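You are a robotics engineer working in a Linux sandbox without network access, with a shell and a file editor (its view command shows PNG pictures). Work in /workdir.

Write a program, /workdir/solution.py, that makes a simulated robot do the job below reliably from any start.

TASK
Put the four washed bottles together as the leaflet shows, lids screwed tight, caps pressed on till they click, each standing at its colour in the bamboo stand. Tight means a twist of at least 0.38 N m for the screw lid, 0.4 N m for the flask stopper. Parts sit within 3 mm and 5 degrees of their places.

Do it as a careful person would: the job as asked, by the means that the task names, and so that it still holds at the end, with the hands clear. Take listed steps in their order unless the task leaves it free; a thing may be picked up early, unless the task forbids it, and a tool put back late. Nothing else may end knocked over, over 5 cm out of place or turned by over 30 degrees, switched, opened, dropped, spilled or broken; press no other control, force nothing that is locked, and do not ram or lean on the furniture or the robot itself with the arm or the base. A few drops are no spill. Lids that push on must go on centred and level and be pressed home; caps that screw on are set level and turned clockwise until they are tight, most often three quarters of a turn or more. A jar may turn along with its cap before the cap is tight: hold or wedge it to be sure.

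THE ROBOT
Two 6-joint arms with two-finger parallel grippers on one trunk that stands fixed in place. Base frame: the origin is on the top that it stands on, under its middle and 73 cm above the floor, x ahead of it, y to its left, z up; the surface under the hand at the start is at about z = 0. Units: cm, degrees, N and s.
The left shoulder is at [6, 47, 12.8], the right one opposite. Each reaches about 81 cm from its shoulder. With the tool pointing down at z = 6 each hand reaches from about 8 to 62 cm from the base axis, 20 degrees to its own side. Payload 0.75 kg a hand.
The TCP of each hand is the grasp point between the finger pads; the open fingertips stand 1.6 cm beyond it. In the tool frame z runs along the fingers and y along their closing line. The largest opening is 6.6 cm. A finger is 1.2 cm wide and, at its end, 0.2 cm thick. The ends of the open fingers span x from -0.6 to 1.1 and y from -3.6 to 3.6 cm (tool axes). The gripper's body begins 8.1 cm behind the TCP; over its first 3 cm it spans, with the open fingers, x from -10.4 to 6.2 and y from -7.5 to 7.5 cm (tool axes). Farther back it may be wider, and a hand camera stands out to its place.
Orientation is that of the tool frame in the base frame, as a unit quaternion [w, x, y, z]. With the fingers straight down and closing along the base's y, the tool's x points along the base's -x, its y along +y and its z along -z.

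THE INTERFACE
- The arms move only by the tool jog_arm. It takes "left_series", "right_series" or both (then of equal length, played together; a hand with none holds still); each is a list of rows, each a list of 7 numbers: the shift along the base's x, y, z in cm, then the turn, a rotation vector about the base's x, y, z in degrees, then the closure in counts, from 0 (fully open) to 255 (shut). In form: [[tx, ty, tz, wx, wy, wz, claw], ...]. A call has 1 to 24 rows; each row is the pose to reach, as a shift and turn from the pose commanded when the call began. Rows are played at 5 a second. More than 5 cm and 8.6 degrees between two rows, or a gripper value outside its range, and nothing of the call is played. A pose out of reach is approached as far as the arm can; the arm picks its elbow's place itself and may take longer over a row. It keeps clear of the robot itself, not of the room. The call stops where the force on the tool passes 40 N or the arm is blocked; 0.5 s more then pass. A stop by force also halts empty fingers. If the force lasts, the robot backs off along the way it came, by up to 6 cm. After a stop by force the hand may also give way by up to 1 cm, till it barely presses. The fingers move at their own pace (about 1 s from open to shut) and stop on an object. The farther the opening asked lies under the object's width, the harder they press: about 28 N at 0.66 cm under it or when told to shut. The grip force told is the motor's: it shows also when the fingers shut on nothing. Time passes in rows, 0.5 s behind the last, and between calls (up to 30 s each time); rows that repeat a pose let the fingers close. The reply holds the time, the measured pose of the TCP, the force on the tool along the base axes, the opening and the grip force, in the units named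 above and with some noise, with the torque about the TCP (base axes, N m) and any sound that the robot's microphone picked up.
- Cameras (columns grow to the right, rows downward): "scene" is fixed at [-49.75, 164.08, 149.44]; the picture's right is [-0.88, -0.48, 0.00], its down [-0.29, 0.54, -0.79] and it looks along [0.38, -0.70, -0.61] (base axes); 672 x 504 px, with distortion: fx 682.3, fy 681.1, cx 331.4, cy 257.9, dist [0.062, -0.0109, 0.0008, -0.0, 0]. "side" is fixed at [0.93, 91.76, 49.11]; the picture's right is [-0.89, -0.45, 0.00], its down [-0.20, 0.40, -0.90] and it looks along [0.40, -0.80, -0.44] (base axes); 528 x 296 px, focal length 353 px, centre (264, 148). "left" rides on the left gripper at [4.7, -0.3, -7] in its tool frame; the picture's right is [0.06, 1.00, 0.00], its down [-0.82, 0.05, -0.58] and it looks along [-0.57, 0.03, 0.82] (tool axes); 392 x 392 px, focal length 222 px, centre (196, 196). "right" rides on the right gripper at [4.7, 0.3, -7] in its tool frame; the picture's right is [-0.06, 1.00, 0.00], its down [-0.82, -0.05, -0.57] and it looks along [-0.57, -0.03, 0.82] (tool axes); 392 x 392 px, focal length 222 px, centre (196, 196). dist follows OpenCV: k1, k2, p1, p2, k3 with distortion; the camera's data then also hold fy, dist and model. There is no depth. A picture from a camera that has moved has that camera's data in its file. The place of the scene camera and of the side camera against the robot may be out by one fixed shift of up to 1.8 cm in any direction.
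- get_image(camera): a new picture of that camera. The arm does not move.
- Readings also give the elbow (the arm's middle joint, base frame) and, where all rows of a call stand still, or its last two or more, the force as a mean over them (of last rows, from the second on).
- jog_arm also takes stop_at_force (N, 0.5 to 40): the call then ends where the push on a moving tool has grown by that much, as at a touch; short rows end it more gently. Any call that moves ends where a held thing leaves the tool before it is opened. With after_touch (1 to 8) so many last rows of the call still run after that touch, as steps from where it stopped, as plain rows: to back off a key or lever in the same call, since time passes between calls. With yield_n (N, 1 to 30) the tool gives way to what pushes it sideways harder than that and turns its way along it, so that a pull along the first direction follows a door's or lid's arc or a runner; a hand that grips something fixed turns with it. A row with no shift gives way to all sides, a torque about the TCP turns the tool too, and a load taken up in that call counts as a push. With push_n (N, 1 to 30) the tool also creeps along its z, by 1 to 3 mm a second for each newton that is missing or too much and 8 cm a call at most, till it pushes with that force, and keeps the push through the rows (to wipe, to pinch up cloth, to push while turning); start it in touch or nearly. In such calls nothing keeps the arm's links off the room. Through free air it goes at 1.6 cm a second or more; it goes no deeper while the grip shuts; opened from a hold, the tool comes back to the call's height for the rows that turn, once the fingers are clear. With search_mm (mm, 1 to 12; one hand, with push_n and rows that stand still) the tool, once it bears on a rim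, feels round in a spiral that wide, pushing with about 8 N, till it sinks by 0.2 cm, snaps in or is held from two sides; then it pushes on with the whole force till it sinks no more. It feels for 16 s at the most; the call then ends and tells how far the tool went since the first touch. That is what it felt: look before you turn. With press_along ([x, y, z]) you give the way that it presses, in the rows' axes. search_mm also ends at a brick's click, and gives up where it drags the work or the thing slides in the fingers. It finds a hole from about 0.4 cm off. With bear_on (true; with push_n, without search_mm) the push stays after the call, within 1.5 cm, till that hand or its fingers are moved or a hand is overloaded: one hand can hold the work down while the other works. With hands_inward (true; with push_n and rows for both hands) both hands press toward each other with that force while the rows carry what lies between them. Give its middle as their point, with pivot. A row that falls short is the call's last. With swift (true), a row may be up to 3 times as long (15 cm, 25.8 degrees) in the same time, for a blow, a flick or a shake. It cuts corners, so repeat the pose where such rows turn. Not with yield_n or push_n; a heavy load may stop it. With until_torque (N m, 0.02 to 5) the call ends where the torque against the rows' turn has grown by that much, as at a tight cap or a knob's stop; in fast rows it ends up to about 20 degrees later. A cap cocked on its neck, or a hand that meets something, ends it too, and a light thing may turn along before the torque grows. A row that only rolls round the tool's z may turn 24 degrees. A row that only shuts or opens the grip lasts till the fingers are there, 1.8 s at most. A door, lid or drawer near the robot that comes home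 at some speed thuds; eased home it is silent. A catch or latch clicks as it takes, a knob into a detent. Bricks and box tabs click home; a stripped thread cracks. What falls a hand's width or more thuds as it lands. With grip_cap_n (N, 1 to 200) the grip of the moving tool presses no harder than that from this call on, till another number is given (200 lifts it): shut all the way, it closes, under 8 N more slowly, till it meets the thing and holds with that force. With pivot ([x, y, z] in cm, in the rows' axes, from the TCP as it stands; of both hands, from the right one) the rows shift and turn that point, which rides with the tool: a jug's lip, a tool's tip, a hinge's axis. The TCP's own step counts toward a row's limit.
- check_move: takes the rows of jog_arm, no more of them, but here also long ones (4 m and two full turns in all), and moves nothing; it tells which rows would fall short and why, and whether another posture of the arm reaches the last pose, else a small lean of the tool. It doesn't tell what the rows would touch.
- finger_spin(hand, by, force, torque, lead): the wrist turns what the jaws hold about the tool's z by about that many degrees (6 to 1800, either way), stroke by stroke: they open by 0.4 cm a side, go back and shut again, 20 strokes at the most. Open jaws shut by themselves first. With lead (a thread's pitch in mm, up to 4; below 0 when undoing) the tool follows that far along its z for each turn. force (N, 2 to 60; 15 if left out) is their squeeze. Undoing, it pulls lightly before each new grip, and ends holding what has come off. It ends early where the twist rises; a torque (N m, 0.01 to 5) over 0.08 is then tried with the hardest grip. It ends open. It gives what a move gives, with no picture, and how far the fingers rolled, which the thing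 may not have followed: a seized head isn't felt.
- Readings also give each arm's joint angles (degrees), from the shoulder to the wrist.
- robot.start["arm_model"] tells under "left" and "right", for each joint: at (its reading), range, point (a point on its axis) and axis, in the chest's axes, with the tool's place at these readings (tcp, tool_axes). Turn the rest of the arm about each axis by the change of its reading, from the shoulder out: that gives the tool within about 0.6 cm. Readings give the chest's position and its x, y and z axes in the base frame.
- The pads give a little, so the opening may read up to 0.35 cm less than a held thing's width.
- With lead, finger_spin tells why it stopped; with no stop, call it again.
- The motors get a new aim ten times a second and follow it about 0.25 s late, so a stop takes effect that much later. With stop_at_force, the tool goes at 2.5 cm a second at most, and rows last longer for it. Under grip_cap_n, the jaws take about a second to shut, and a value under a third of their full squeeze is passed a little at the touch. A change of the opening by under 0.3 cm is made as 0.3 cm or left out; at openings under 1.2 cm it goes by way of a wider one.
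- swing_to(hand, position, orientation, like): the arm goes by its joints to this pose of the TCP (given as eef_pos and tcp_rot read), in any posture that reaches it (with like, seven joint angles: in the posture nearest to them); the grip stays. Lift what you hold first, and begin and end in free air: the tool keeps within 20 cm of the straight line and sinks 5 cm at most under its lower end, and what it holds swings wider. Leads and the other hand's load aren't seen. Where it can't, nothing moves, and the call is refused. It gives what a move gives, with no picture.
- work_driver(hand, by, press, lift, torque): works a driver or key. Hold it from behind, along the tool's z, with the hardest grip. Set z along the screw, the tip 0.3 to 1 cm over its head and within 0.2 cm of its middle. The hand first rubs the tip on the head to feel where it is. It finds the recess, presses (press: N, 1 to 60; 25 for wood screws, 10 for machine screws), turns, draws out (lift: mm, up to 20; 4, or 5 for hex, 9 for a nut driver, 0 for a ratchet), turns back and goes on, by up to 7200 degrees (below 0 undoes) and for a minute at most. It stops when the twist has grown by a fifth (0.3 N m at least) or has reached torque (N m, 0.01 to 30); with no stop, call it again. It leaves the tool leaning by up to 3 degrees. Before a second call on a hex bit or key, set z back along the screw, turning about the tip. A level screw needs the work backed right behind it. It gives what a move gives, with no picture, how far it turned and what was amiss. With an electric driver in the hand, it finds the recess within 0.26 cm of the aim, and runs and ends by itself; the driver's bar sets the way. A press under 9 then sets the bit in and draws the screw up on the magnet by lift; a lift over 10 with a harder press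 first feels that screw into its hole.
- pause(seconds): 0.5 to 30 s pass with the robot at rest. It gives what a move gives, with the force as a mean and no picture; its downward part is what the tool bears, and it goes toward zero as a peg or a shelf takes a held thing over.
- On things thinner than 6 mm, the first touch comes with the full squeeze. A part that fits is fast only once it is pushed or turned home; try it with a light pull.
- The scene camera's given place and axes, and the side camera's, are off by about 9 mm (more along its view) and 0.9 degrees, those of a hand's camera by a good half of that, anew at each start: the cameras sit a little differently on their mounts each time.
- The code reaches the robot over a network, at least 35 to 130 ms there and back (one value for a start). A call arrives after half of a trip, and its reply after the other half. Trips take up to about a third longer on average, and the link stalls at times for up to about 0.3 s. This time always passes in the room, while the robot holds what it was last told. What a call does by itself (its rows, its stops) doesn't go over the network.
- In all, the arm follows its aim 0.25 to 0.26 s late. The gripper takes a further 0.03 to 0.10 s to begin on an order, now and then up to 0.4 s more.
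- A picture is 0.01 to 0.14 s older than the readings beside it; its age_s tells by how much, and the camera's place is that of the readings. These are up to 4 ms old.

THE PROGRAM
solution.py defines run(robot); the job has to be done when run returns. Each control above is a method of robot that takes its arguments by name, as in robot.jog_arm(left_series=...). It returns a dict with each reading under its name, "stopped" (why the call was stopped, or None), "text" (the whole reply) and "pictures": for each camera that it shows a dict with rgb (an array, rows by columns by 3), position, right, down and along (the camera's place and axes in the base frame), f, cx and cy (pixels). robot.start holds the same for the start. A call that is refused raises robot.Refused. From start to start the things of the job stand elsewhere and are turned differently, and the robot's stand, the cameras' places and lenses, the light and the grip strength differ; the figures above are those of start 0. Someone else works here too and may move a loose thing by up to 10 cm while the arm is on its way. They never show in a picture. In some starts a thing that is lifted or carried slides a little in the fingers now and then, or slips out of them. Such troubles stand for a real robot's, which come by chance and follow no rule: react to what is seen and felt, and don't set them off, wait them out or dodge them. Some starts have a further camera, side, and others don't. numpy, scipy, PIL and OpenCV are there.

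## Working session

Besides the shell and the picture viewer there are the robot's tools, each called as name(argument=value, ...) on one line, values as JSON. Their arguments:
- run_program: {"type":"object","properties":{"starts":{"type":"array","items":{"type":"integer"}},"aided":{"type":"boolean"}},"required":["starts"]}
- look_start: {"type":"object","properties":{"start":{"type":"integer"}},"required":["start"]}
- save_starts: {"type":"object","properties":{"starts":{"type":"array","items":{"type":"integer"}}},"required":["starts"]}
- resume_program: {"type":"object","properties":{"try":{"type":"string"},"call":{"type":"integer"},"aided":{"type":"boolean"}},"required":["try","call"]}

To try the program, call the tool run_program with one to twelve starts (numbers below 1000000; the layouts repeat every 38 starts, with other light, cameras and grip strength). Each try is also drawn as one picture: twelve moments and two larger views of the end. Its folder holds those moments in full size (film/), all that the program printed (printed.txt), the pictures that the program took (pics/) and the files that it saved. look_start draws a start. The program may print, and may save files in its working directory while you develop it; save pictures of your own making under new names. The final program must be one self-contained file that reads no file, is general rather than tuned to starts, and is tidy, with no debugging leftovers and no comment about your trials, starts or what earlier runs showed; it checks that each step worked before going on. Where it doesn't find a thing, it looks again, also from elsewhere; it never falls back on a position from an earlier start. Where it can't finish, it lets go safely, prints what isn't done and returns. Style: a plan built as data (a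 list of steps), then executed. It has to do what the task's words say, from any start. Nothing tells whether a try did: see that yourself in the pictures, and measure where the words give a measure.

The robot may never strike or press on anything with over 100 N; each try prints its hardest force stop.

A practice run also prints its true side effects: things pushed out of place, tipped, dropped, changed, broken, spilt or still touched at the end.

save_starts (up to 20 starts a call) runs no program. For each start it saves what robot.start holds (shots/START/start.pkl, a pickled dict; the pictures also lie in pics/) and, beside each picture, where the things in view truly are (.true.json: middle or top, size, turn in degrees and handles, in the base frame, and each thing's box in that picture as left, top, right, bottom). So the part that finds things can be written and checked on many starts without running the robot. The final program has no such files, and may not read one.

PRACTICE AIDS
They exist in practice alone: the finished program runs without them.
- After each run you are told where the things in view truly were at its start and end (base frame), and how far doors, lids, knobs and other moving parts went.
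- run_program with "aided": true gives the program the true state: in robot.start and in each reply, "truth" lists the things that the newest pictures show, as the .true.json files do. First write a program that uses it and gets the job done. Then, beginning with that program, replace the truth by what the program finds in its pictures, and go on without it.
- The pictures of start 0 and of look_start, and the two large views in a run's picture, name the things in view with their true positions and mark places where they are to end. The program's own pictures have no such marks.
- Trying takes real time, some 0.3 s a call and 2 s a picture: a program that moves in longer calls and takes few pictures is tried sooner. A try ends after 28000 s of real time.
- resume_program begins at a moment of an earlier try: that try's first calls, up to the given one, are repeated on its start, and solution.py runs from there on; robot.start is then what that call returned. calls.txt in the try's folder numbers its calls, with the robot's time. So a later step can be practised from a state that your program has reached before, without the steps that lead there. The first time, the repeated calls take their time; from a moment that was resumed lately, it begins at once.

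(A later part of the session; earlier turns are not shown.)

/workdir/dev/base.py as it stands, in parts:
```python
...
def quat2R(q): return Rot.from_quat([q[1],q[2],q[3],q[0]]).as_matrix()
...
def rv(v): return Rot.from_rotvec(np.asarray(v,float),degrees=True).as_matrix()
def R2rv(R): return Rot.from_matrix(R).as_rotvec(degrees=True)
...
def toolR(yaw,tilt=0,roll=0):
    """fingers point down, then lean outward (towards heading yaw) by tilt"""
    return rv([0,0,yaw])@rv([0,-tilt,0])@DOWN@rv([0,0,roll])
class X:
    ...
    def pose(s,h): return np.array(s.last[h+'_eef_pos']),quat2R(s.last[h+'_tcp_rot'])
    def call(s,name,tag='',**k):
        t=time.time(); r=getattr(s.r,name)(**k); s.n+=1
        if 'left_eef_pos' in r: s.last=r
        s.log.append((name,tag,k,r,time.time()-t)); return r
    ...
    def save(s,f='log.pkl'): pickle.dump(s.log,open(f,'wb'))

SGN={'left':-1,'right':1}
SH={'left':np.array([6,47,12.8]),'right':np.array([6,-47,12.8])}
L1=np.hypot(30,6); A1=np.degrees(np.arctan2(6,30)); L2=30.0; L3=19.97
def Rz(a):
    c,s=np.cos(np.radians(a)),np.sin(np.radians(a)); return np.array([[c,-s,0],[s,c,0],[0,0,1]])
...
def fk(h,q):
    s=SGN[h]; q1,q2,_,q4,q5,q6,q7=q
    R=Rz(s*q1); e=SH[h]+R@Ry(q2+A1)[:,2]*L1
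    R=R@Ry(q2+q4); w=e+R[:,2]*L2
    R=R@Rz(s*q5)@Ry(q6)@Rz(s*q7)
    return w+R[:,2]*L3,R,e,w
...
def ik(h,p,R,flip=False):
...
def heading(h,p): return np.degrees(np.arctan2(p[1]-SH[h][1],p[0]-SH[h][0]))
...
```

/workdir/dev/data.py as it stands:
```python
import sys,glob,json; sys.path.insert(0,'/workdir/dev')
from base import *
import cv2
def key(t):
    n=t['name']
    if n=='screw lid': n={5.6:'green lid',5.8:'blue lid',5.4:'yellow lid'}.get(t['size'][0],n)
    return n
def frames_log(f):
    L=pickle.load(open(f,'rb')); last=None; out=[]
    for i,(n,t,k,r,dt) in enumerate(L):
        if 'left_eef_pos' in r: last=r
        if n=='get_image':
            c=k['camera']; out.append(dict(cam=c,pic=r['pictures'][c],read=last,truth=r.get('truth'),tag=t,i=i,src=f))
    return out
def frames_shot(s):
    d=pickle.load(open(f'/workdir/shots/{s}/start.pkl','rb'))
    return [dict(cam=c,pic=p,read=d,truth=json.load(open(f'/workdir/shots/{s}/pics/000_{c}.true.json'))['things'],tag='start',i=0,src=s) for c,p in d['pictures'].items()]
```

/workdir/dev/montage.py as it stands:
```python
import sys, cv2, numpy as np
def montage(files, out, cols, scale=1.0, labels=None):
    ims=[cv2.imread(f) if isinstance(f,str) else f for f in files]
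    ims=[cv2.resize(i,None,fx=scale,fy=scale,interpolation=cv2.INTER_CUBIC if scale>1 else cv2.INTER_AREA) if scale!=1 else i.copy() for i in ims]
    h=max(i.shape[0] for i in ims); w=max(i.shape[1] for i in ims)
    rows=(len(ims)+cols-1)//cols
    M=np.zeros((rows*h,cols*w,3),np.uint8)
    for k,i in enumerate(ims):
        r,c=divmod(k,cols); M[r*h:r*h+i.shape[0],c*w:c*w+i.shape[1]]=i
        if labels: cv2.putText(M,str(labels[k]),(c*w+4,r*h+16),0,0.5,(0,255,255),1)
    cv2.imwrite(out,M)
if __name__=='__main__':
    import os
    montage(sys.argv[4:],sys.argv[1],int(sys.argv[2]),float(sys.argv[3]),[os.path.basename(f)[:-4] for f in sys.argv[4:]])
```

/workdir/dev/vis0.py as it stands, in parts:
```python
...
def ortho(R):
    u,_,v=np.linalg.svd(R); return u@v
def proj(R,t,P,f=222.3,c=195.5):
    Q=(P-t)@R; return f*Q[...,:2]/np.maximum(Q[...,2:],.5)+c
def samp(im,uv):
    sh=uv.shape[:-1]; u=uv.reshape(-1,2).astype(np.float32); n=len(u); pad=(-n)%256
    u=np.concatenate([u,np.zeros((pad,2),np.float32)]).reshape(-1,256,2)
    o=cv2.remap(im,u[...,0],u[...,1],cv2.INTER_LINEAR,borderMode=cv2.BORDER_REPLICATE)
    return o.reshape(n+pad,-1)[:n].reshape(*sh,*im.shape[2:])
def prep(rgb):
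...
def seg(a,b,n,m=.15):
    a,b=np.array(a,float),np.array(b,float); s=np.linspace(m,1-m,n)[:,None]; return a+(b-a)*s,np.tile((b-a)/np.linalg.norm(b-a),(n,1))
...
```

```bash
cd /workdir; cat > dev/fitk.py <<'E'
import sys; sys.path.insert(0,'/workdir/dev')
from vis0 import *
np.set_printoptions(precision=2,suppress=True,linewidth=190,floatmode='fixed',sign=' ')
J=[0,1,3,4,5,6]
def grav(h,q):
    p,R,e,w=fk(h,q); s=SH[h]; u=Rz(SGN[h]*q[0])[:,0]
    r=lambda a:(a-s)@u
    tool=w+R[:,2]*8
    t2=0.8*r(e)/2+0.8*(r(e)+r(w))/2+0.8*r(tool); t3=.8*(r(w)-r(e))/2+.8*(r(tool)-r(e)); t5=.8*(r(tool)-r(w))
    return np.array([0,t2,t3,0,t5,0])/50
def model(h,d,P):
    q=d['q'].astype(float); dq=P.get('off',np.zeros(6)).copy()
    g=grav(h,q)
    if 'comp' in P: dq[[1,2,4]]+=P['comp']*g[[1,2,4]]
    if 'gain' in P: dq+=P['gain']*q[J]/100
    if 'sin' in P: dq+=P['sin']*np.sin(np.radians(q[J]))+P['cos']*np.cos(np.radians(q[J]))
    q2=q.copy(); q2[J]+=dq
    p0,R0,e0,w0=fk(h,q); p1,R1,e1,w1=fk(h,q2)
    if 'len' in P: p1=p1+P['len'][0]*(e1-SH[h])/L1+P['len'][1]*(w1-e1)/L2
    if 'base' in P: B=rv([*P['base'][:2],0]); p1=B@(p1-SH[h])+SH[h]+P['base'][2:]; R1=B@R1
    ct=R0.T@(d['tn']-p0); cR=R0.T@d['Rn']
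    return R1@rv(P['mr'])@cR, p1+R1@(ct+P['mt'])
SZ=dict(off=6,comp=3,gain=6,sin=6,cos=6,len=2,base=5,mr=3,mt=3)
def fit(h,D,ks):
    def un(x):
        P={};i=0
        for k in ks: P[k]=x[i:i+SZ[k]]; i+=SZ[k]
        return P
    def res(x):
        P=un(x); o=[]
        for d in D:
            R,t=model(h,d,P); o.append(np.r_[R2rv(d['R']@R.T),(d['t']-t)*2])
        return np.r_[np.concatenate(o),x*.01]
    s=least_squares(res,np.zeros(sum(SZ[k] for k in ks)),loss='soft_l1',f_scale=.2); e=s.fun[:6*len(D)].reshape(-1,6)
    return un(s.x),np.sqrt((e**2).mean(0))/[1,1,1,2,2,2]
if __name__=='__main__':
  out=pickle.load(open('/workdir/dev/cal1.pkl','rb'))
  for (s,h),D in out.items():
    print(s,h,len(D))
    for ks in (['off','mr','mt'],['off','comp','mr','mt'],['off','comp','base','mr','mt'],['off','comp','gain','mr','mt'],['off','comp','len','base','gain','mr','mt']):
        P,e=fit(h,D,ks); print('  ',e,' '.join(f'{k}{v}' for k,v in P.items()))
E
python3 dev/fitk.py
```

```text
2 left 30
   [ 0.27  0.20  0.17  0.21  0.15  0.14] off[ -2.12  -0.17  -0.12   4.17   1.31 -13.29] mr[  0.04   0.11 -10.47] mt[ 0.03 -1.38 -0.80]
   [ 0.23  0.20  0.20  0.17  0.17  0.11] off[ -2.13   0.29  -1.45   4.21   1.37 -11.11] comp[-0.34  1.87 -9.07] mr[ 0.00  0.03 -8.28] mt[ 0.09 -1.21 -0.86]
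   [ 0.11  0.19  0.12  0.09  0.07  0.08] off[-1.16 -0.15 -2.53  3.63  1.69  2.14] comp[-0.05  2.86 -8.72] base[-0.30  0.49  0.38  0.28 -0.43] mr[-0.02 -0.04  4.07] mt[ 0.36 -0.26 -1.06]
   [ 0.26  0.19  0.19  0.17  0.16  0.11] off[ -2.07  -1.16  -0.83   4.19   0.42 -10.50] comp[ 1.18  2.03 -4.75] gain[-0.08 -3.37 -0.52  0.77  0.64  0.09] mr[ 0.02  0.08 -7.63] mt[ 0.12 -1.16 -1.00]
   [ 0.10  0.18  0.13  0.09  0.06  0.07] off[-1.18 -0.04 -3.43  3.63 -1.05  3.39] comp[ 0.10  1.99  4.01] len[-0.53 -0.02] base[-0.31  0.47  0.38  0.26  0.29] gain[-0.00  1.53  1.88  0.14  2.53  0.07] mr[-0.02 -0.02  5.39] mt[ 0.38 -0.15 -1.06]
2 right 32
   [ 0.09  0.12  0.05  0.07  0.05  0.08] off[ 0.44  0.12  0.01 -1.28  0.05 -0.12] mr[-0.38 -0.29  1.12] mt[-0.03 -0.67  0.18]
   [ 0.10  0.12  0.05  0.07  0.06  0.06] off[ 0.44 -0.04 -0.96 -1.27  0.15 -0.10] comp[ 0.13  1.29 -2.44] mr[-0.37 -0.28  1.09] mt[-0.03 -0.67  0.20]
   [ 0.09  0.12  0.04  0.06  0.05  0.05] off[ 0.29  0.11 -1.89 -1.04  0.43  1.67] comp[ 0.04  1.96 -3.76] base[-0.25 -0.11 -0.01 -0.04 -0.29] mr[-0.38 -0.27 -0.77] mt[-0.05 -0.82 -0.01]
   [ 0.11  0.12  0.05  0.07  0.06  0.06] off[ 0.53  0.16 -1.14 -1.26  0.75  0.10] comp[-0.07  1.85 -6.37] gain[-0.15  0.22 -0.25 -0.29 -0.61 -0.03] mr[-0.34 -0.28  0.90] mt[-0.03 -0.70  0.18]
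   [ 0.08  0.12  0.04  0.06  0.05  0.05] off[ 0.33  0.41 -2.54 -1.05 -0.34  0.95] comp[-0.10  2.19 -0.60] len[-0.03 -0.09] base[-0.24 -0.12  0.02 -0.03 -0.19] gain[-0.04  0.54  0.47  0.32  0.75  0.00] mr[-0.39 -0.28 -0.05] mt[-0.05 -0.75 -0.01]
12 left 28
   [ 0.14  0.20  0.09  0.12  0.10  0.10] off[-0.32  0.25  0.24  0.40 -0.27  6.90] mr[-0.18 -0.35  7.62] mt[-0.45  0.95 -0.16]
   [ 0.13  0.20  0.09  0.12  0.10  0.10] off[-0.32  0.35  1.05  0.41 -0.35  7.63] comp[-0.08 -0.97 -0.89] mr[-0.19 -0.35  8.36] mt[-0.45  1.01 -0.22]
   [ 0.13  0.19  0.09  0.12  0.08  0.10] off[-0.21 -0.31  1.94  0.43 -0.51  6.12] comp[ 0.00 -1.59  0.19] base[ 0.25  0.17  0.16 -0.06  0.13] mr[-0.21 -0.37  6.74] mt[-0.41  0.88 -0.13]
   [ 0.13  0.20  0.10  0.12  0.09  0.10] off[-0.21 -1.01  2.61  0.40 -1.43  6.04] comp[ 1.34 -3.23  5.01] gain[-0.19 -2.80  0.23 -0.27  0.96  0.02] mr[-0.18 -0.36  6.75] mt[-0.43  0.88 -0.28]
   [ 0.13  0.19  0.09  0.12  0.08  0.09] off[-0.35 -2.28  4.44  0.47 -0.71  6.14] comp[ 1.94 -3.72  1.48] len[ 0.34 -0.08] base[ 0.30  0.15  0.21 -0.09 -0.26] gain[ 0.25 -5.04 -0.93  0.09  0.08 -0.00] mr[-0.20 -0.37  6.79] mt[-0.41  0.87 -0.23]
12 right 34
   [ 0.11  0.12  0.08  0.07  0.08  0.06] off[-0.57  0.12 -0.12  0.28  0.78 -1.67] mr[-0.08 -0.13 -3.40] mt[ 0.16  0.16 -0.11]
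   [ 0.10  0.13  0.09  0.07  0.08  0.04] off[-0.57  0.27 -1.00  0.28  0.81 -1.13] comp[-0.13  1.22 -3.11] mr[-0.08 -0.12 -3.93] mt[ 0.17  0.12 -0.13]
   [ 0.07  0.12  0.07  0.07  0.04  0.04] off[-0.17 -0.54 -0.45  0.07  0.96 -4.26] comp[ 0.13  0.69 -1.86] base[-0.08  0.24  0.28  0.05 -0.19] mr[-0.06 -0.12 -0.43] mt[ 0.16  0.42 -0.18]
   [ 0.09  0.13  0.09  0.07  0.07  0.04] off[-0.43  2.86 -3.93  0.27  0.14 -2.60] comp[-2.79  5.08  0.34] gain[-0.23  5.40 -0.06 -0.28  0.85 -0.02] mr[-0.07 -0.11 -2.45] mt[ 0.16  0.24 -0.06]
   [ 0.07  0.12  0.06  0.07  0.04  0.04] off[-0.40  0.13 -2.22  0.06  0.19 -4.31] comp[-0.35  1.80  2.37] len[-0.16 -0.23] base[-0.05  0.25  0.39  0.20 -0.09] gain[ 0.45  1.52  0.69  0.04  1.02  0.05] mr[-0.05 -0.12 -0.38] mt[ 0.16  0.43 -0.19]
```

```bash
cd /workdir; cat > dev/fing.py <<'E'
import sys; sys.path.insert(0,'/workdir/dev')
from vis0 import *
from montage import *
np.set_printoptions(precision=2,suppress=True,linewidth=190,floatmode='fixed',sign=' ')
def nominal(h):
    s=1 if h=='left' else -1
    R=ortho(np.array([[.0605*s,.998,0],[-.8165,.0495*s,-.575],[-.574,.035*s,.818]]).T); return R,np.array([4.72,-.285*s,-7.03])
FG=dict(xa=.85,xb=-.35,za=1.6,zb=1.6,ya=.2,yi=0.,xc=-2.2,yc=0.,xd=2.2,yd=1.5)
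def fedges(g,w):
    E=[]
    for s in (-1,1):
        y=w/2; m=np.array([1,s,1])
        A=np.array([g['xa'],y+g['yi'],g['za']])*m; B=np.array([g['xb'],y+g['yi'],g['zb']])*m; A2=np.array([g['xa'],y+g['ya'],g['za']])*m
        C=np.array([g['xc'],y+g['yc'],-4.5])*m; D=np.array([g['xd'],y+g['yd'],-2.0])*m
        E+=[seg(A,B,5,.22),seg(B,C,24,.04),seg(A2,D,24,.06)]
    return np.concatenate([e[0] for e in E]),np.concatenate([e[1] for e in E])
def fsearch(L,uv,nr,k):
    s=np.arange(-k-1,k+1.01,.5); tg=np.stack([-nr[:,1],nr[:,0]],1)
    pr=sum(samp(L,uv[:,None]+s[None,:,None]*nr[:,None]+d*tg[:,None]) for d in (-1,0,1))/3
    g=np.abs(pr[:,2:]-pr[:,:-2]); s=s[1:-1]
    i=np.clip(g.argmax(1),1,len(s)-2); a=np.arange(len(i)); l,m,r=g[a,i-1],g[a,i],g[a,i+1]
    return s[i]+.25*(l-r)/np.minimum(l-2*m+r,-1e-9),(m>=l)&(m>=r)&(m>.06)&(uv>3).all(1)&(uv<388).all(1)
def ffit(fs,g,x0=None):
    h=fs[0]['cam']; R0,t0=nominal(h); Ls=[prep(f['pic']['rgb'])['im'].mean(2) for f in fs]; ws=[f['read'][h+'_gripper_width'] for f in fs]
    x=np.zeros(6)
    for k in (22,14,8,4,2,2):
        O=[]
        for L,w in zip(Ls,ws):
            R,t=rv(x[:3])@R0,t0+x[3:]; P,T=fedges(g,w); uv=proj(R,t,P); tg=proj(R,t,P+.01*T)-uv; tg/=np.linalg.norm(tg,axis=1,keepdims=True); nr=np.stack([-tg[:,1],tg[:,0]],1)
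            d,m=fsearch(L,uv,nr,k); O.append((w,m,(uv+d[:,None]*nr)[m],nr[m]))
        s=least_squares(lambda x:fres(g,h,x,O),x,loss='cauchy',f_scale=k/5); x=s.x
    return x,O,np.median(np.abs(s.fun))
def fres(g,h,x,O):
    R0,t0=nominal(h); R,t=rv(x[:3])@R0,t0+x[3:]
    return np.concatenate([((proj(R,t,fedges(g,w)[0][m])-ob)*nr).sum(1) for w,m,ob,nr in O]+[x[:3]/1.2,x[3:]/1.0])
if __name__=='__main__':
    sets=[[f for f in frames_log(f'/workdir/runs/005_start{s}/log.pkl') if f['tag']=='open'][1:] for s in (2,12)]
    sets+=[[f] for s in range(38) for f in frames_shot(s) if f['cam'] in('left','right')]
    g=dict(FG); ks=[k for k in g if k!='yi']
    for it in range(4):
        r=[(fs[0]['cam'],*ffit(fs,g)) for fs in sets]; print(np.array([a[3] for a in r]).round(2)[:20]); r=[a for a in r if a[3]<max(.3,1.5*np.median([b[3] for b in r]))]
        from scipy.sparse import lil_matrix
        def res(y):
            gg=dict(g,**dict(zip(ks,y))); return np.concatenate([fres(gg,a[0],y[len(ks)+6*j:][:6],a[2]) for j,a in enumerate(r)])
        ns=[len(fres(g,a[0],a[1],a[2])) for a in r]; S=lil_matrix((sum(ns),len(ks)+6*len(r))); S[:,:len(ks)]=1; o=0
        for j,n in enumerate(ns): S[o:o+n,len(ks)+6*j:len(ks)+6*j+6]=1; o+=n
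        y=np.r_[[g[k] for k in ks],np.concatenate([a[1] for a in r])]
        from scipy.optimize._numdiff import approx_derivative
        for _ in range(5):
            e=res(y); Jm=approx_derivative(res,y,method='2-point',sparsity=S,abs_step=1e-5).toarray(); w=1/(1+(e/.6)**2); y=y-np.linalg.solve(Jm.T@(Jm*w[:,None])+1e-4*np.eye(len(y)),Jm.T@(w*e))
        g.update(zip(ks,y)); X=y[len(ks):].reshape(-1,6)
        print({k:round(float(v),3) for k,v in g.items()},len(r),np.median(np.abs(e)),X.mean(0),X.std(0)); print(X[:2])
    ims=[]
    for fs in (sets[0][:1],sets[0][-1:],sets[3]):
        x,O,_=ffit(fs,g); f=fs[0]; R0,t0=nominal(f['cam']); im=cv2.resize((255*(f['pic']['rgb'][...,::-1]/255)**.5).astype(np.uint8),None,fx=1.6,fy=1.6)
        for u in proj(rv(x[:3])@R0,t0+x[3:],fedges(g,O[0][0])[0]): cv2.circle(im,tuple(((u+.5)*1.6).astype(int)),1,(0,0,255),-1)
        ims.append(im)
    montage(ims,'/workdir/view/a.png',3)
E
time python3 dev/fing.py
```

```text
[ 0.44  0.25  0.08  0.10  0.08  0.05  0.23  0.09  0.09  0.09  0.05  0.09  0.07  0.06  0.08  0.08  0.06  0.24  0.07  0.18]
{'xa': 1.611, 'xb': 0.368, 'za': 0.958, 'zb': 1.108, 'ya': 0.143, 'yi': 0.0, 'xc': -1.27, 'yc': -0.23, 'xd': 2.42, 'yd': 1.113} 77 0.11549319924392432 [-0.31  4.30  0.15 -0.08  0.01 -0.01] [ 6.24  6.23  4.58  0.58  1.04  0.87]
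[[-11.10  -5.76  -6.60   0.74  -1.33   1.71]
 [ 12.05  -5.31   7.92   0.32   1.83   0.74]]
[ 0.23  0.21  0.19  0.08  0.09  0.08  0.11  0.10  0.11  0.09  0.06  0.06  0.10  0.13  0.11  0.07  0.16  0.21  0.11  0.15]
{'xa': 2.224, 'xb': 0.948, 'za': 1.208, 'zb': 1.418, 'ya': 0.155, 'yi': 0.0, 'xc': -0.728, 'yc': -0.257, 'xd': 3.058, 'yd': 1.237} 76 0.12387973104908315 [ 0.45  6.12  1.21  0.10  0.17 -0.14] [ 4.88  6.00  4.68  0.66  0.88  1.19]
[[  9.89  -4.79   5.38   1.21   0.87   1.82]
 [-10.41  -4.88  -6.35   1.34  -1.31   1.75]]
[ 0.48  0.50  0.41  0.17  0.06  0.23  0.08  0.35  0.09  0.10  0.08  0.07  0.10  0.10  0.13  0.15  0.14  0.09  0.31  0.66]
{'xa': 1.982, 'xb': 0.668, 'za': 2.085, 'zb': 2.149, 'ya': -0.077, 'yi': 0.0, 'xc': -0.191, 'yc': -0.416, 'xd': 3.434, 'yd': 0.897} 64 0.12295804281513217 [-0.07  2.88 -0.38  0.06 -0.04 -0.43] [ 2.02  3.44  5.79  0.42  0.75  1.16]
[[ 1.37  2.68  1.94  0.38  0.40 -1.75]
 [-0.97  3.59  0.44  0.03  0.21  1.31]]
[ 0.58  0.51  0.18  0.14  0.05  0.30  0.06  0.33  0.24  0.09  0.08  0.04  0.09  0.11  0.39  0.13  0.06  0.13  0.37  0.18]
{'xa': 1.567, 'xb': 0.17, 'za': 2.368, 'zb': 2.328, 'ya': 0.1, 'yi': 0.0, 'xc': 0.065, 'yc': -0.643, 'xd': 3.3, 'yd': 0.969} 62 0.11176093392701096 [ 0.02 -0.19 -0.77 -0.00 -0.08 -0.24] [ 2.25  3.97  6.92  0.54  0.73  1.14]
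[[ 5.15 -7.79  6.29  0.96  0.98  1.57]
 [ 1.24  0.55  3.17  0.29  0.51 -1.43]]
real	0m53.463s
user	0m54.832s
sys	0m0.910s
```

View /workdir/view/a.png

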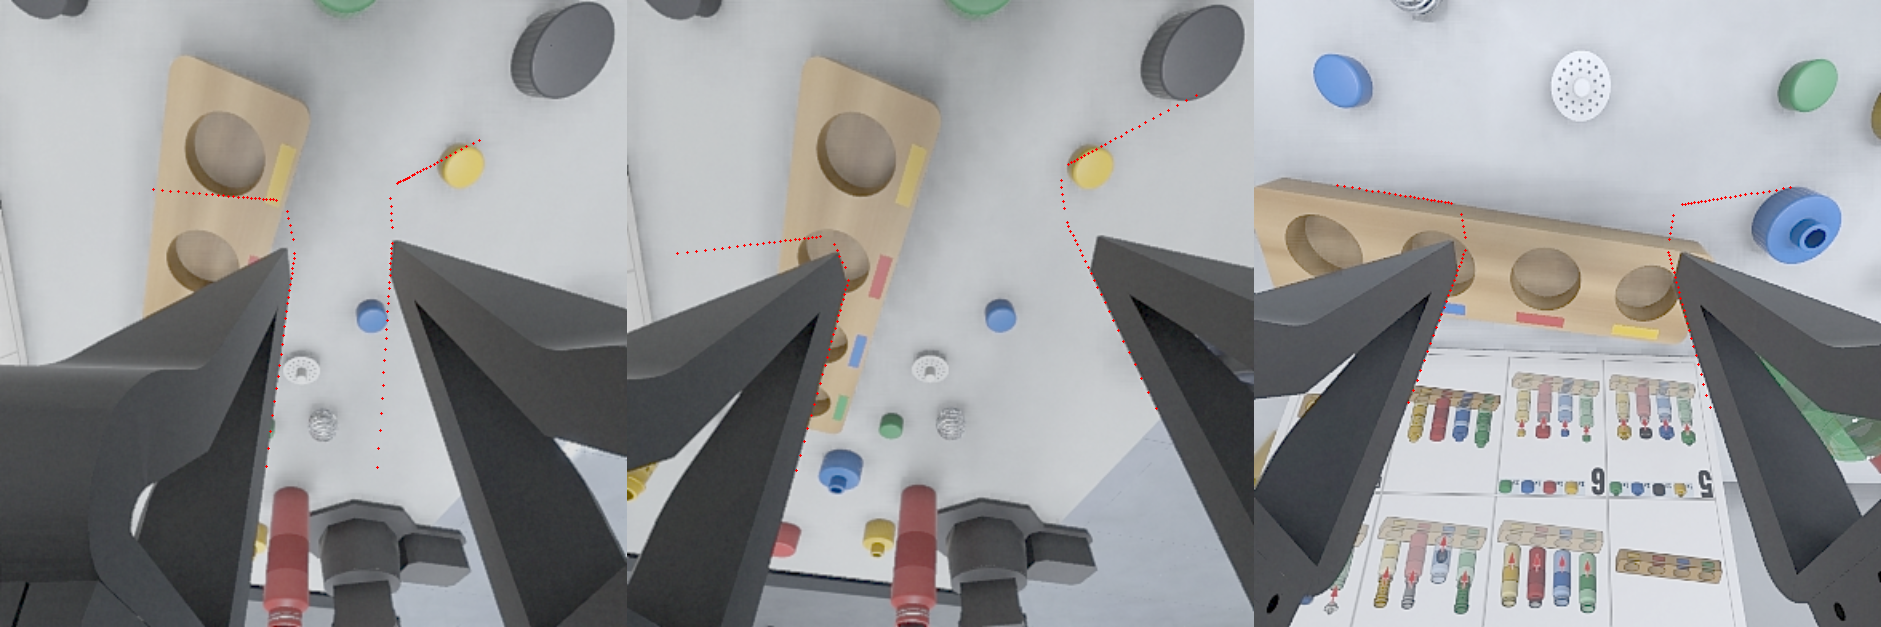

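```bash
cd /workdir; python3 - <<'E'
s=open('dev/fing.py').read()
s=s.replace("FG=dict(xa=.85,xb=-.35,za=1.6,zb=1.6,ya=.2,yi=0.,xc=-2.2,yc=0.,xd=2.2,yd=1.5)","FG=dict(xa=.65,xb=-.6,za=1.6,zb=1.6,ya=.15,yi=0.,xc=-2.4,yc=0.,xd=1.7,yd=1.3)")
s=s.replace("E+=[seg(A,B,5,.22),seg(B,C,24,.04),seg(A2,D,24,.06)]","E+=[(p,t*s) for p,t in (seg(A,B,5,.22),seg(B,C,24,.04),seg(D,A2,24,.06))]")
s=s.replace("g=np.abs(pr[:,2:]-pr[:,:-2])","g=(pr[:,2:]-pr[:,:-2])*(pr[:,:-2]<.75)")
s=s.replace("""    for k in (22,14,8,4,2,2):""","""    gr=np.stack(np.meshgrid(*[np.arange(-1.2,1.21,.15)]*3),-1).reshape(-1,3); P,T=fedges(g,ws[-1]); uv=proj(R0,t0,P); tg=proj(R0,t0,P+.01*T)-uv; tg/=np.linalg.norm(tg,axis=1,keepdims=True); nr=np.stack([-tg[:,1],tg[:,0]],1)
    U=proj(R0,t0+gr[:,None],P[None]); Lb=cv2.GaussianBlur(np.clip(Ls[-1],.35,.7),(0,0),2); x[3:]=gr[(samp(Lb,U+4*nr)-samp(Lb,U-4*nr)).sum(1).argmax()]
    for k in (8,4,2,2):""")
s=s.replace("[x[:3]/1.2,x[3:]/1.0]","[x[:3]/.6,x[3:]/.6]")
open('dev/fing.py','w').write(s)
E
time python3 dev/fing.py
```

```text
[ 0.17  0.28  0.05  0.07  0.11  0.08  0.17  0.08  0.12  0.14  0.18  0.19  0.19  0.09  0.06  0.12  0.17  0.14  0.06  0.19]
{'xa': 1.121, 'xb': -0.299, 'za': 0.414, 'zb': 0.407, 'ya': 0.138, 'yi': 0.0, 'xc': -1.698, 'yc': 0.019, 'xd': 1.46, 'yd': 1.714} 77 0.1394462460310597 [ 0.00 -0.05  0.12 -0.03  0.02 -0.03] [ 2.84  1.36  1.50  0.44  0.66  0.55]
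[[-6.89 -3.57 -3.34  0.02 -1.76  0.77]
 [-1.57 -1.52 -1.77  0.14  0.03  0.17]]
[ 0.39  0.48  0.15  0.11  0.17  0.17  0.15  0.07  0.18  0.15  0.09  0.12  0.19  0.11  0.10  0.11  0.16  0.16  0.13  0.10]
{'xa': 0.849, 'xb': -0.742, 'za': 0.892, 'zb': -1.041, 'ya': 0.535, 'yi': 0.0, 'xc': -1.849, 'yc': 0.267, 'xd': 1.433, 'yd': 1.788} 76 0.07629876519460266 [-0.04  0.06  0.06 -0.04 -0.01 -0.00] [ 0.34  0.33  0.36  0.38  0.33  0.51]
[[ 0.61 -0.80  0.68 -0.73 -0.55  0.34]
 [-0.22  0.02  0.35  0.30 -0.00 -0.85]]
[ 0.11  0.10  0.04  0.06  0.06  0.07  0.06  0.05  0.07  0.07  0.04  0.04  0.06  0.05  0.07  0.06  0.12  0.07  0.04  0.06]
{'xa': 2.194, 'xb': -0.129, 'za': -5.725, 'zb': 2.417, 'ya': 3.344, 'yi': 0.0, 'xc': -2.448, 'yc': 0.594, 'xd': 1.439, 'yd': 1.73} 78 0.05719638382044323 [-0.08 -0.03 -0.00 -0.03 -0.03  0.02] [ 0.30  0.29  0.33  0.40  0.35  0.49]
[[-0.20 -0.22  0.27 -0.15 -0.73  0.17]
 [-0.10 -0.00 -0.63  0.01  0.39  0.01]]
[ 0.12  0.13  0.05  0.07  0.10  0.05  0.06  0.04  0.07  0.07  0.05  0.04  0.09  0.07  0.07  0.04  0.06  0.05  0.05  0.06]
{'xa': 3.419, 'xb': -0.299, 'za': -11.472, 'zb': 1.579, 'ya': 3.344, 'yi': 0.0, 'xc': -2.39, 'yc': 0.552, 'xd': 1.439, 'yd': 1.73} 78 0.06667120963304818 [-0.11  0.03 -0.02 -0.04 -0.02 -0.03] [ 0.39  0.57  0.19  0.40  0.37  0.51]
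[[-0.21  0.03  0.08 -0.26 -0.75 -0.30]
 [-0.11  0.16 -0.54 -0.11  0.40 -0.52]]
real	0m48.953s
user	0m51.254s
sys	0m1.004s
```

View /workdir/view/a.png

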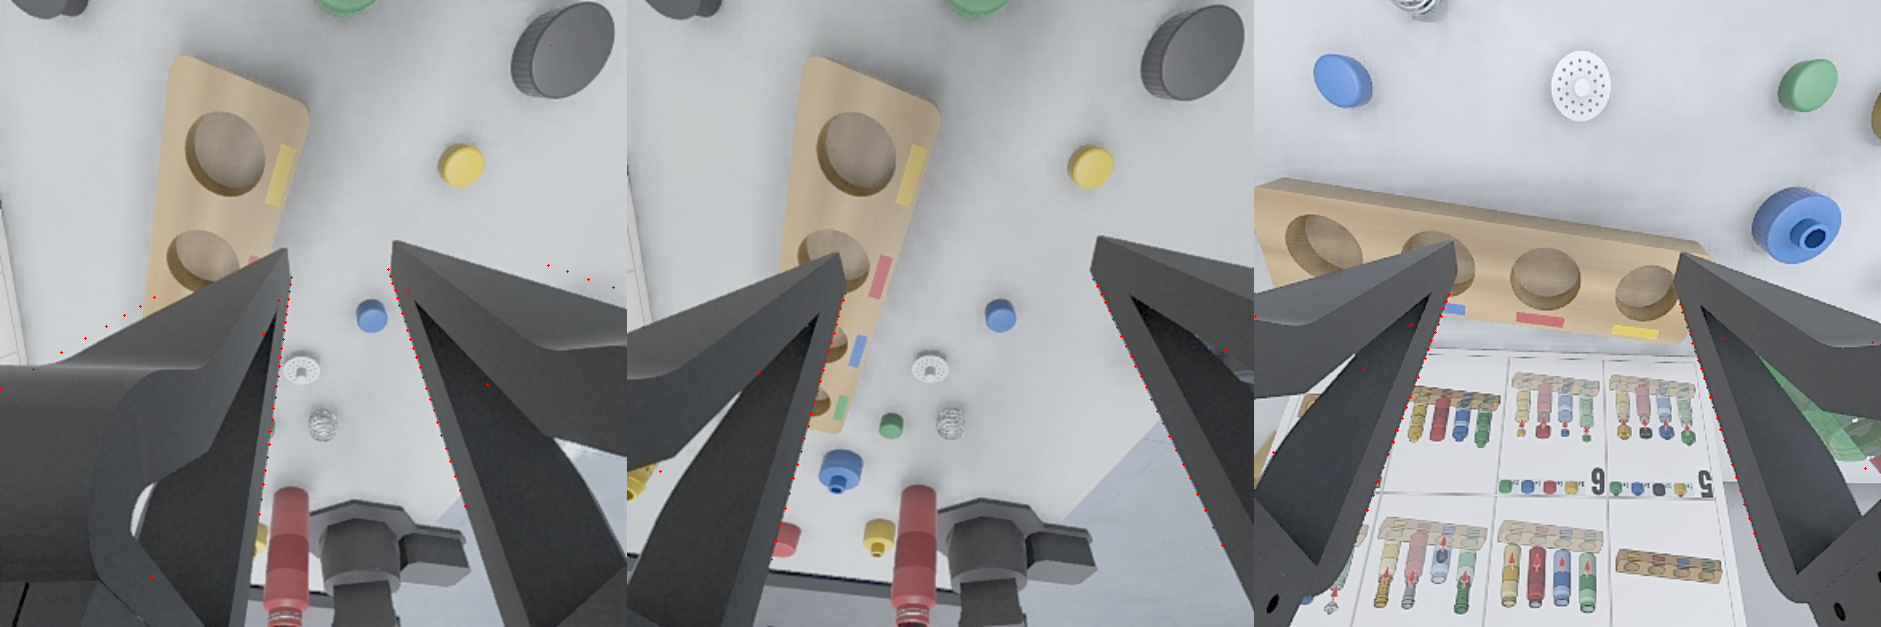

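```bash
cd /workdir; python3 - <<'E'
s=open('dev/fing.py').read()
s=s.replace("ks=[k for k in g if k!='yi']","ks=['xa','xb','xc','xd','yd']")
s=s.replace("xa=.65,xb=-.6,za=1.6,zb=1.6,ya=.15,yi=0.,xc=-2.4,yc=0.,xd=1.7,yd=1.3","xa=.8,xb=-.35,za=1.6,zb=1.6,ya=.15,yi=0.,xc=-2.1,yc=0.,xd=1.6,yd=1.6")
s=s.replace("        print({k:","        if it==1: ks+=['yi','yc','ya']\n        print({k:")
open('dev/fing.py','w').write(s)
E
time python3 dev/fing.py
```

```text
[ 0.32  0.31  0.05  0.09  0.13  0.07  0.14  0.13  0.10  0.20  0.06  0.09  0.16  0.14  0.06  0.07  0.14  0.14  0.08  0.07]
{'xa': 0.933, 'xb': -0.213, 'za': 1.6, 'zb': 1.6, 'ya': 0.15, 'yi': 0.0, 'xc': -1.613, 'yc': 0.0, 'xd': 1.404, 'yd': 2.567} 75 0.10470468697518281 [-0.10  0.37  0.02 -0.05 -0.01  0.59] [ 1.54  1.16  0.68  0.43  0.43  0.45]
[[ 0.05  0.21  0.60 -0.81 -0.61  0.83]
 [ 2.23 -0.05  1.50  0.36  0.45 -0.32]]
[ 0.33  0.26  0.17  0.16  0.19  0.12  0.17  0.06  0.21  0.15  0.09  0.13  0.22  0.08  0.08  0.15  0.09  0.12  0.14  0.11]
{'xa': 0.827, 'xb': -0.309, 'za': 1.6, 'zb': 1.6, 'ya': 0.15, 'yi': 0.0, 'xc': -1.349, 'yc': 0.0, 'xd': 1.582, 'yd': 1.526} 77 0.09847942011548128 [-0.06  0.04  0.01 -0.03 -0.01  0.31] [ 0.67  0.53  0.54  0.33  0.27  0.48]
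[[-0.20  0.61 -0.61 -0.10  0.34  0.33]
 [ 0.96 -1.37  0.73 -0.64 -0.51  0.67]]
[ 0.31  0.30  0.10  0.08  0.22  0.09  0.15  0.08  0.14  0.12  0.27  0.18  0.22  0.06  0.19  0.12  0.12  0.14  0.05  0.07]
{'xa': 0.721, 'xb': -0.246, 'za': 1.6, 'zb': 1.6, 'ya': 0.214, 'yi': -0.024, 'xc': -2.311, 'yc': 0.512, 'xd': 1.465, 'yd': 1.718} 76 0.06032483998845919 [-0.07 -0.03  0.02 -0.04 -0.02  0.10] [ 0.32  0.31  0.32  0.39  0.34  0.49]
[[ 0.60 -0.81  0.65 -0.74 -0.57  0.48]
 [-0.30 -0.15  0.30  0.35 -0.03 -0.84]]
[ 0.15  0.12  0.05  0.05  0.06  0.06  0.06  0.05  0.07  0.06  0.05  0.04  0.06  0.06  0.08  0.09  0.06  0.09  0.08  0.04]
{'xa': 0.715, 'xb': -0.267, 'za': 1.6, 'zb': 1.6, 'ya': 0.18, 'yi': -0.005, 'xc': -2.498, 'yc': 0.618, 'xd': 1.437, 'yd': 1.758} 78 0.06266415839789208 [-0.09 -0.04  0.01 -0.03 -0.03  0.04] [ 0.34  0.30  0.33  0.40  0.37  0.49]
[[-0.26 -0.28  0.23 -0.14 -0.74  0.19]
 [ 0.08 -0.01 -0.44  0.00  0.43  0.04]]
real	0m45.895s
user	0m48.476s
sys	0m0.961s
```

View /workdir/view/a.png

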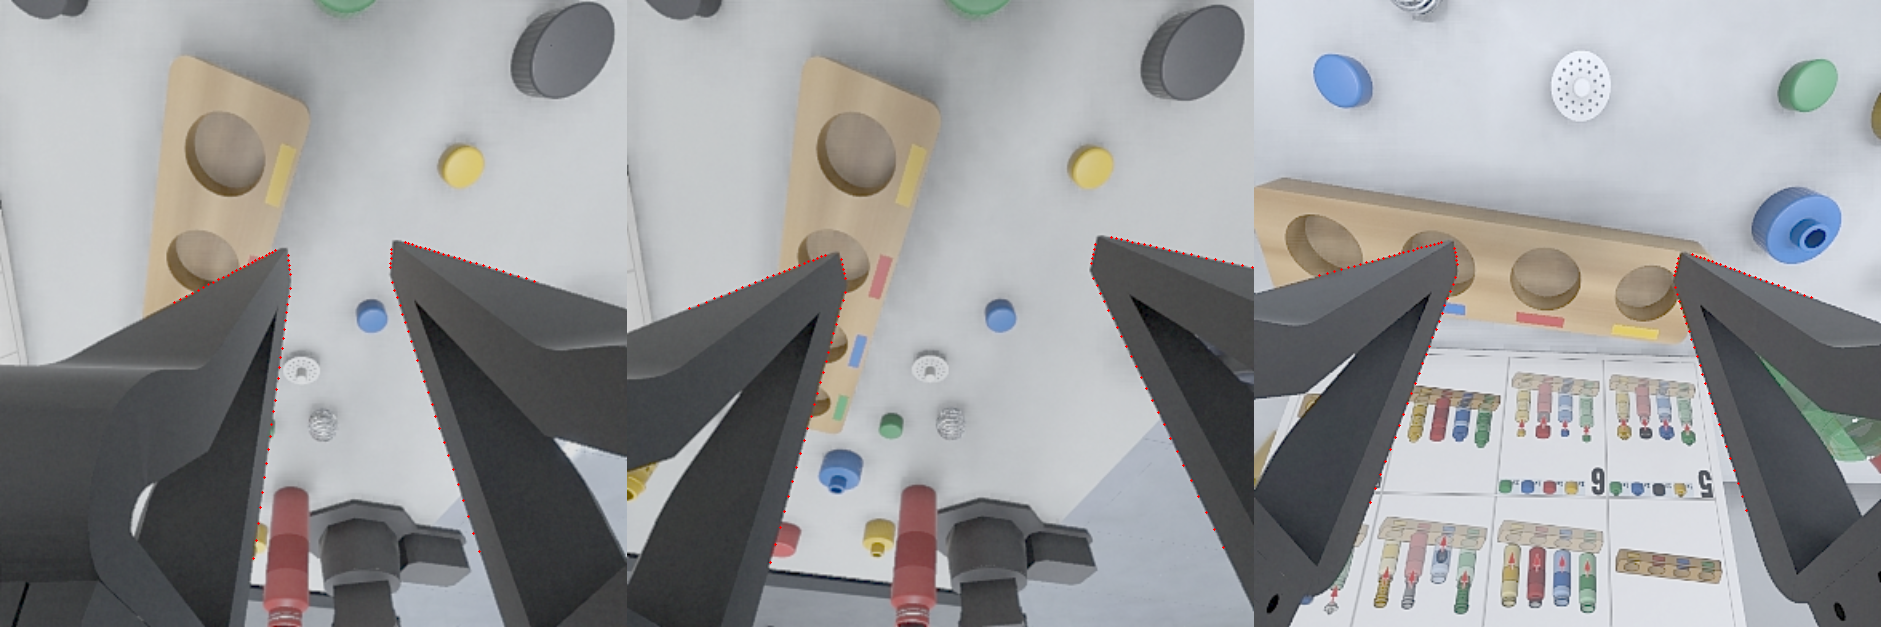

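```bash
cd /workdir; sed -i 's/^FG=.*/FG=dict(xa=.715,xb=-.267,za=1.6,zb=1.6,ya=.18,yi=0.,xc=-2.498,yc=.618,xd=1.437,yd=1.758)/' dev/fing.py; cat > /tmp/e.py <<'E'
def run(robot):
    x=X(robot); rng=np.random.default_rng(1); J=[0,1,3,4,5,6]
    C={h:x.pose(h) for h in SH}
    def cmd(qs,hold,tag):
        ser={}; 
        n=1
        for h,q in qs.items():
            p,R,_,_=fk(h,q); n=max(n,int(np.ceil(np.linalg.norm(p-C[h][0])/3.5)),int(np.ceil(np.linalg.norm(R2rv(R@C[h][1].T))/7)))
        for h,q in qs.items():
            q0=ik(h,*C[h]); rows=[]
            for i in range(n+hold):
                p,R,_,_=fk(h,q0+(q-q0)*min(1,(i+1)/n)); rows.append([float(a) for a in (*(p-C[h][0]),*R2rv(R@C[h][1].T),0)])
            ser[h+'_series']=rows; C[h]=(p,R)
        return x.call('jog_arm',(tag,{h:q.copy() for h,q in qs.items()}),**ser)
    for p,t in (([38,35,30],0),([58,40,28],25),([30,40,30],10),([66,47,26],50)):
        q={h:ik(h,[p[0],-SGN[h]*p[1],p[2]],toolR(heading(h,[p[0],-SGN[h]*p[1]]),t)) for h in SH}
        cmd(q,2,'big'); x.call('pause','pause',seconds=1); x.call('pause','pause',seconds=5)
        d=np.zeros(7)
        for k in range(22):
            s=rng.choice([.3,.8,2.]); d[J]=np.clip(d[J]+rng.normal(size=6)*s,-3,3)
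            cmd({h:q[h]+d for h in q},int(rng.choice([0,1,3])),'small')
            if k%3==0: x.call('pause','pause',seconds=.5)
    x.save()
E
cat dev/base.py /tmp/e.py > solution.py
```

```text
(no output)
```

run_program(starts=[7,22])

```text
start 7: the program ran to its end; ended at 162 s after 132 calls; force stops 0; side effects: none; picture: runs/006_start7/film.png
truly, at the start (base frame, cm): bamboo bottle stand middle [37.3, -16.5, 1.7], turned -96.0 degrees; infuser bottle middle [49.0, 18.2, 8.0], turned 151.0 degrees; fruit basket middle [24.3, -53.6, 4.9], turned -67.0 degrees; pip sieve middle [23.0, 7.3, 1.3], turned -91.0 degrees; mixer bottle middle [44.2, -48.9, 7.5], turned -31.0 degrees; wire mixing ball middle [24.5, -9.1, 1.8], turned -33.0 degrees; strainer middle [13.9, -29.4, 1.3], turned 177.0 degrees; tea flask middle [58.2, 15.4, 8.3], turned 21.0 degrees; tea basket middle [12.9, 23.2, 3.6], turned 56.0 degrees; filter bottle middle [53.9, -44.5, 8.5], turned -97.0 degrees; filter holder middle [66.4, 19.8, 4.1], turned 109.0 degrees; carbon filter middle [40.6, -62.1, 2.6], turned -96.0 degrees; screw lid middle [34.4, -46.0, 2.3], turned -109.0 degrees; spout cap middle [35.2, 12.3, 1.0], turned -116.0 degrees; screw lid middle [32.6, 20.2, 2.2], turned -21.0 degrees; spout cap middle [24.4, -29.2, 1.0], turned 8.0 degrees
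truly, at the end (base frame, cm): bamboo bottle stand middle [37.3, -16.5, 1.7], turned -96.0 degrees; infuser bottle middle [49.0, 18.2, 8.0], turned 151.0 degrees; fruit basket middle [24.3, -53.6, 4.9], turned -67.0 degrees; pip sieve middle [23.0, 7.3, 1.3], turned -91.0 degrees; mixer bottle middle [44.2, -48.9, 7.5], turned -31.0 degrees; wire mixing ball middle [24.5, -9.1, 1.8], turned -33.0 degrees; strainer middle [13.9, -29.4, 1.3], turned 177.0 degrees; tea flask middle [58.2, 15.4, 8.3], turned 21.0 degrees; tea basket middle [12.9, 23.2, 3.6], turned 56.0 degrees; filter bottle middle [53.9, -44.5, 8.5], turned -97.0 degrees; filter holder middle [66.4, 19.8, 4.1], turned 109.0 degrees; carbon filter middle [40.6, -62.1, 2.6], turned -96.0 degrees; screw lid middle [34.4, -46.0, 2.3], turned -109.0 degrees; spout cap middle [35.2, 12.3, 1.0], turned -116.0 degrees; screw lid middle [32.6, 20.2, 2.2], turned -21.0 degrees; spout cap middle [24.4, -29.2, 1.0], turned 8.0 degrees

start 22: the program ran to its end; ended at 163 s after 132 calls; force stops 0; side effects: none; picture: runs/006_start22/film.png
truly, at the start (base frame, cm): bamboo bottle stand middle [36.2, -11.0, 1.7], turned -91.0 degrees; infuser bottle middle [38.6, 13.9, 8.0], turned -149.0 degrees; fruit basket middle [36.7, -46.6, 4.9], turned -164.0 degrees; pip sieve middle [16.2, -21.8, 1.3], turned 112.0 degrees; mixer bottle middle [45.1, -50.7, 7.5], turned -91.0 degrees; wire mixing ball middle [22.6, -6.1, 1.8], turned 174.0 degrees; strainer middle [27.2, -59.3, 1.3], turned -107.0 degrees; tea flask middle [47.1, 17.7, 8.3], turned -5.0 degrees; tea basket middle [23.8, 45.0, 3.6], turned -165.0 degrees; filter bottle middle [38.6, -38.2, 8.5], turned -95.0 degrees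; filter holder middle [28.8, 15.6, 4.1], turned -43.0 degrees; carbon filter middle [6.1, -12.6, 2.6], turned -94.0 degrees; screw lid middle [23.4, -39.9, 2.3], turned 15.0 degrees; spout cap middle [16.5, 12.9, 1.0], turned 120.0 degrees; screw lid middle [10.1, 26.9, 2.2], turned -4.0 degrees; spout cap middle [20.2, -12.4, 1.0], turned -41.0 degrees
truly, at the end (base frame, cm): bamboo bottle stand middle [36.2, -11.0, 1.7], turned -91.0 degrees; infuser bottle middle [38.6, 13.9, 8.0], turned -149.0 degrees; fruit basket middle [36.7, -46.6, 4.9], turned -164.0 degrees; pip sieve middle [16.2, -21.8, 1.3], turned 112.0 degrees; mixer bottle middle [45.1, -50.7, 7.5], turned -91.0 degrees; wire mixing ball middle [22.6, -6.1, 1.8], turned 174.0 degrees; strainer middle [27.2, -59.3, 1.3], turned -107.0 degrees; tea flask middle [47.1, 17.7, 8.3], turned -5.0 degrees; tea basket middle [23.8, 45.0, 3.6], turned -165.0 degrees; filter bottle middle [38.6, -38.2, 8.5], turned -95.0 degrees; filter holder middle [28.8, 15.6, 4.1], turned -43.0 degrees; carbon filter middle [6.1, -12.6, 2.6], turned -94.0 degrees; screw lid middle [23.4, -39.9, 2.3], turned 15.0 degrees; spout cap middle [16.5, 12.9, 1.0], turned 120.0 degrees; screw lid middle [10.1, 26.9, 2.2], turned -4.0 degrees; spout cap middle [20.2, -12.4, 1.0], turned -41.0 degrees
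```

```bash
cd /workdir; cat > dev/plot.py <<'E'
import numpy as np, cv2
def panel(series,title='',W=320,H=240,xr=None,yr=None,line=False):
    im=np.full((H,W,3),255,np.uint8); X=np.concatenate([np.asarray(s[0],float) for s in series]); Y=np.concatenate([np.asarray(s[1],float) for s in series])
    x0,x1=xr or (X.min(),X.max()+1e-9); y0,y1=yr or (Y.min(),Y.max()+1e-9)
    f=lambda x,y:(int(8+(x-x0)/(x1-x0)*(W-16)),int(H-8-(y-y0)/(y1-y0)*(H-30)))
    cv2.line(im,f(x0,0),f(x1,0),(200,200,200)); cv2.line(im,f(0,y0),f(0,y1),(200,200,200))
    for k,(xs,ys) in enumerate(series):
        c=[(200,0,0),(0,0,220),(0,150,0),(0,140,200),(160,0,160),(0,0,0)][k%6]; P=[f(a,b) for a,b in zip(xs,ys)]
        for i,p in enumerate(P):
            cv2.circle(im,p,2,c,-1)
            if line and i: cv2.line(im,P[i-1],p,c)
    cv2.putText(im,f'{title} x[{x0:.2f},{x1:.2f}] y[{y0:.2f},{y1:.2f}]',(3,12),0,.38,(0,0,0)); cv2.rectangle(im,(0,0),(W-1,H-1),(0,0,0)); return im
E
python3 - <<'E'
import sys; sys.path.insert(0,'/workdir/dev')
from base import *; from plot import *; from montage import *
np.set_printoptions(precision=2,suppress=True,linewidth=190,floatmode='fixed',sign=' ')
J=[0,1,3,4,5,6]; ims=[]
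for s,h in ((7,'left'),(7,'right'),(22,'left')):
    L=pickle.load(open(f'/workdir/runs/006_start{s}/log.pkl','rb')); rows=[]; g=-1; qp=None; pd=[]
    for n,t,k,r,dt in L:
        q=(ik(h,r[h+'_eef_pos'],quat2R(r[h+'_tcp_rot']))[J]+np.array(r[h+'_joint angles'])[J])/2
        if n=='jog_arm':
            qc=t[1][h][J]
            if t[0]=='big': g+=1
            else: rows.append((g,q-qp,q-qc))
        else: pd.append(q-qp)
        qp=q
    print(np.abs(pd).mean(0),np.abs(pd).max(0))
    for j in range(6):
        ims.append(panel([([a[1][j] for a in rows if a[0]==g],[a[2][j] for a in rows if a[0]==g]) for g in range(4)],f'{s}{h[0]} j{j}',xr=(-3,3)))
montage(ims,'/workdir/view/a.png',6)
E
```

```text
[ 0.03  0.03  0.06  0.04  0.06  0.04] [ 0.13  0.14  0.14  0.26  0.32  0.19]
[ 0.03  0.04  0.06  0.03  0.04  0.04] [ 0.18  0.19  0.22  0.20  0.16  0.22]
[ 0.03  0.03  0.07  0.03  0.04  0.04] [ 0.13  0.30  0.28  0.16  0.19  0.27]
```

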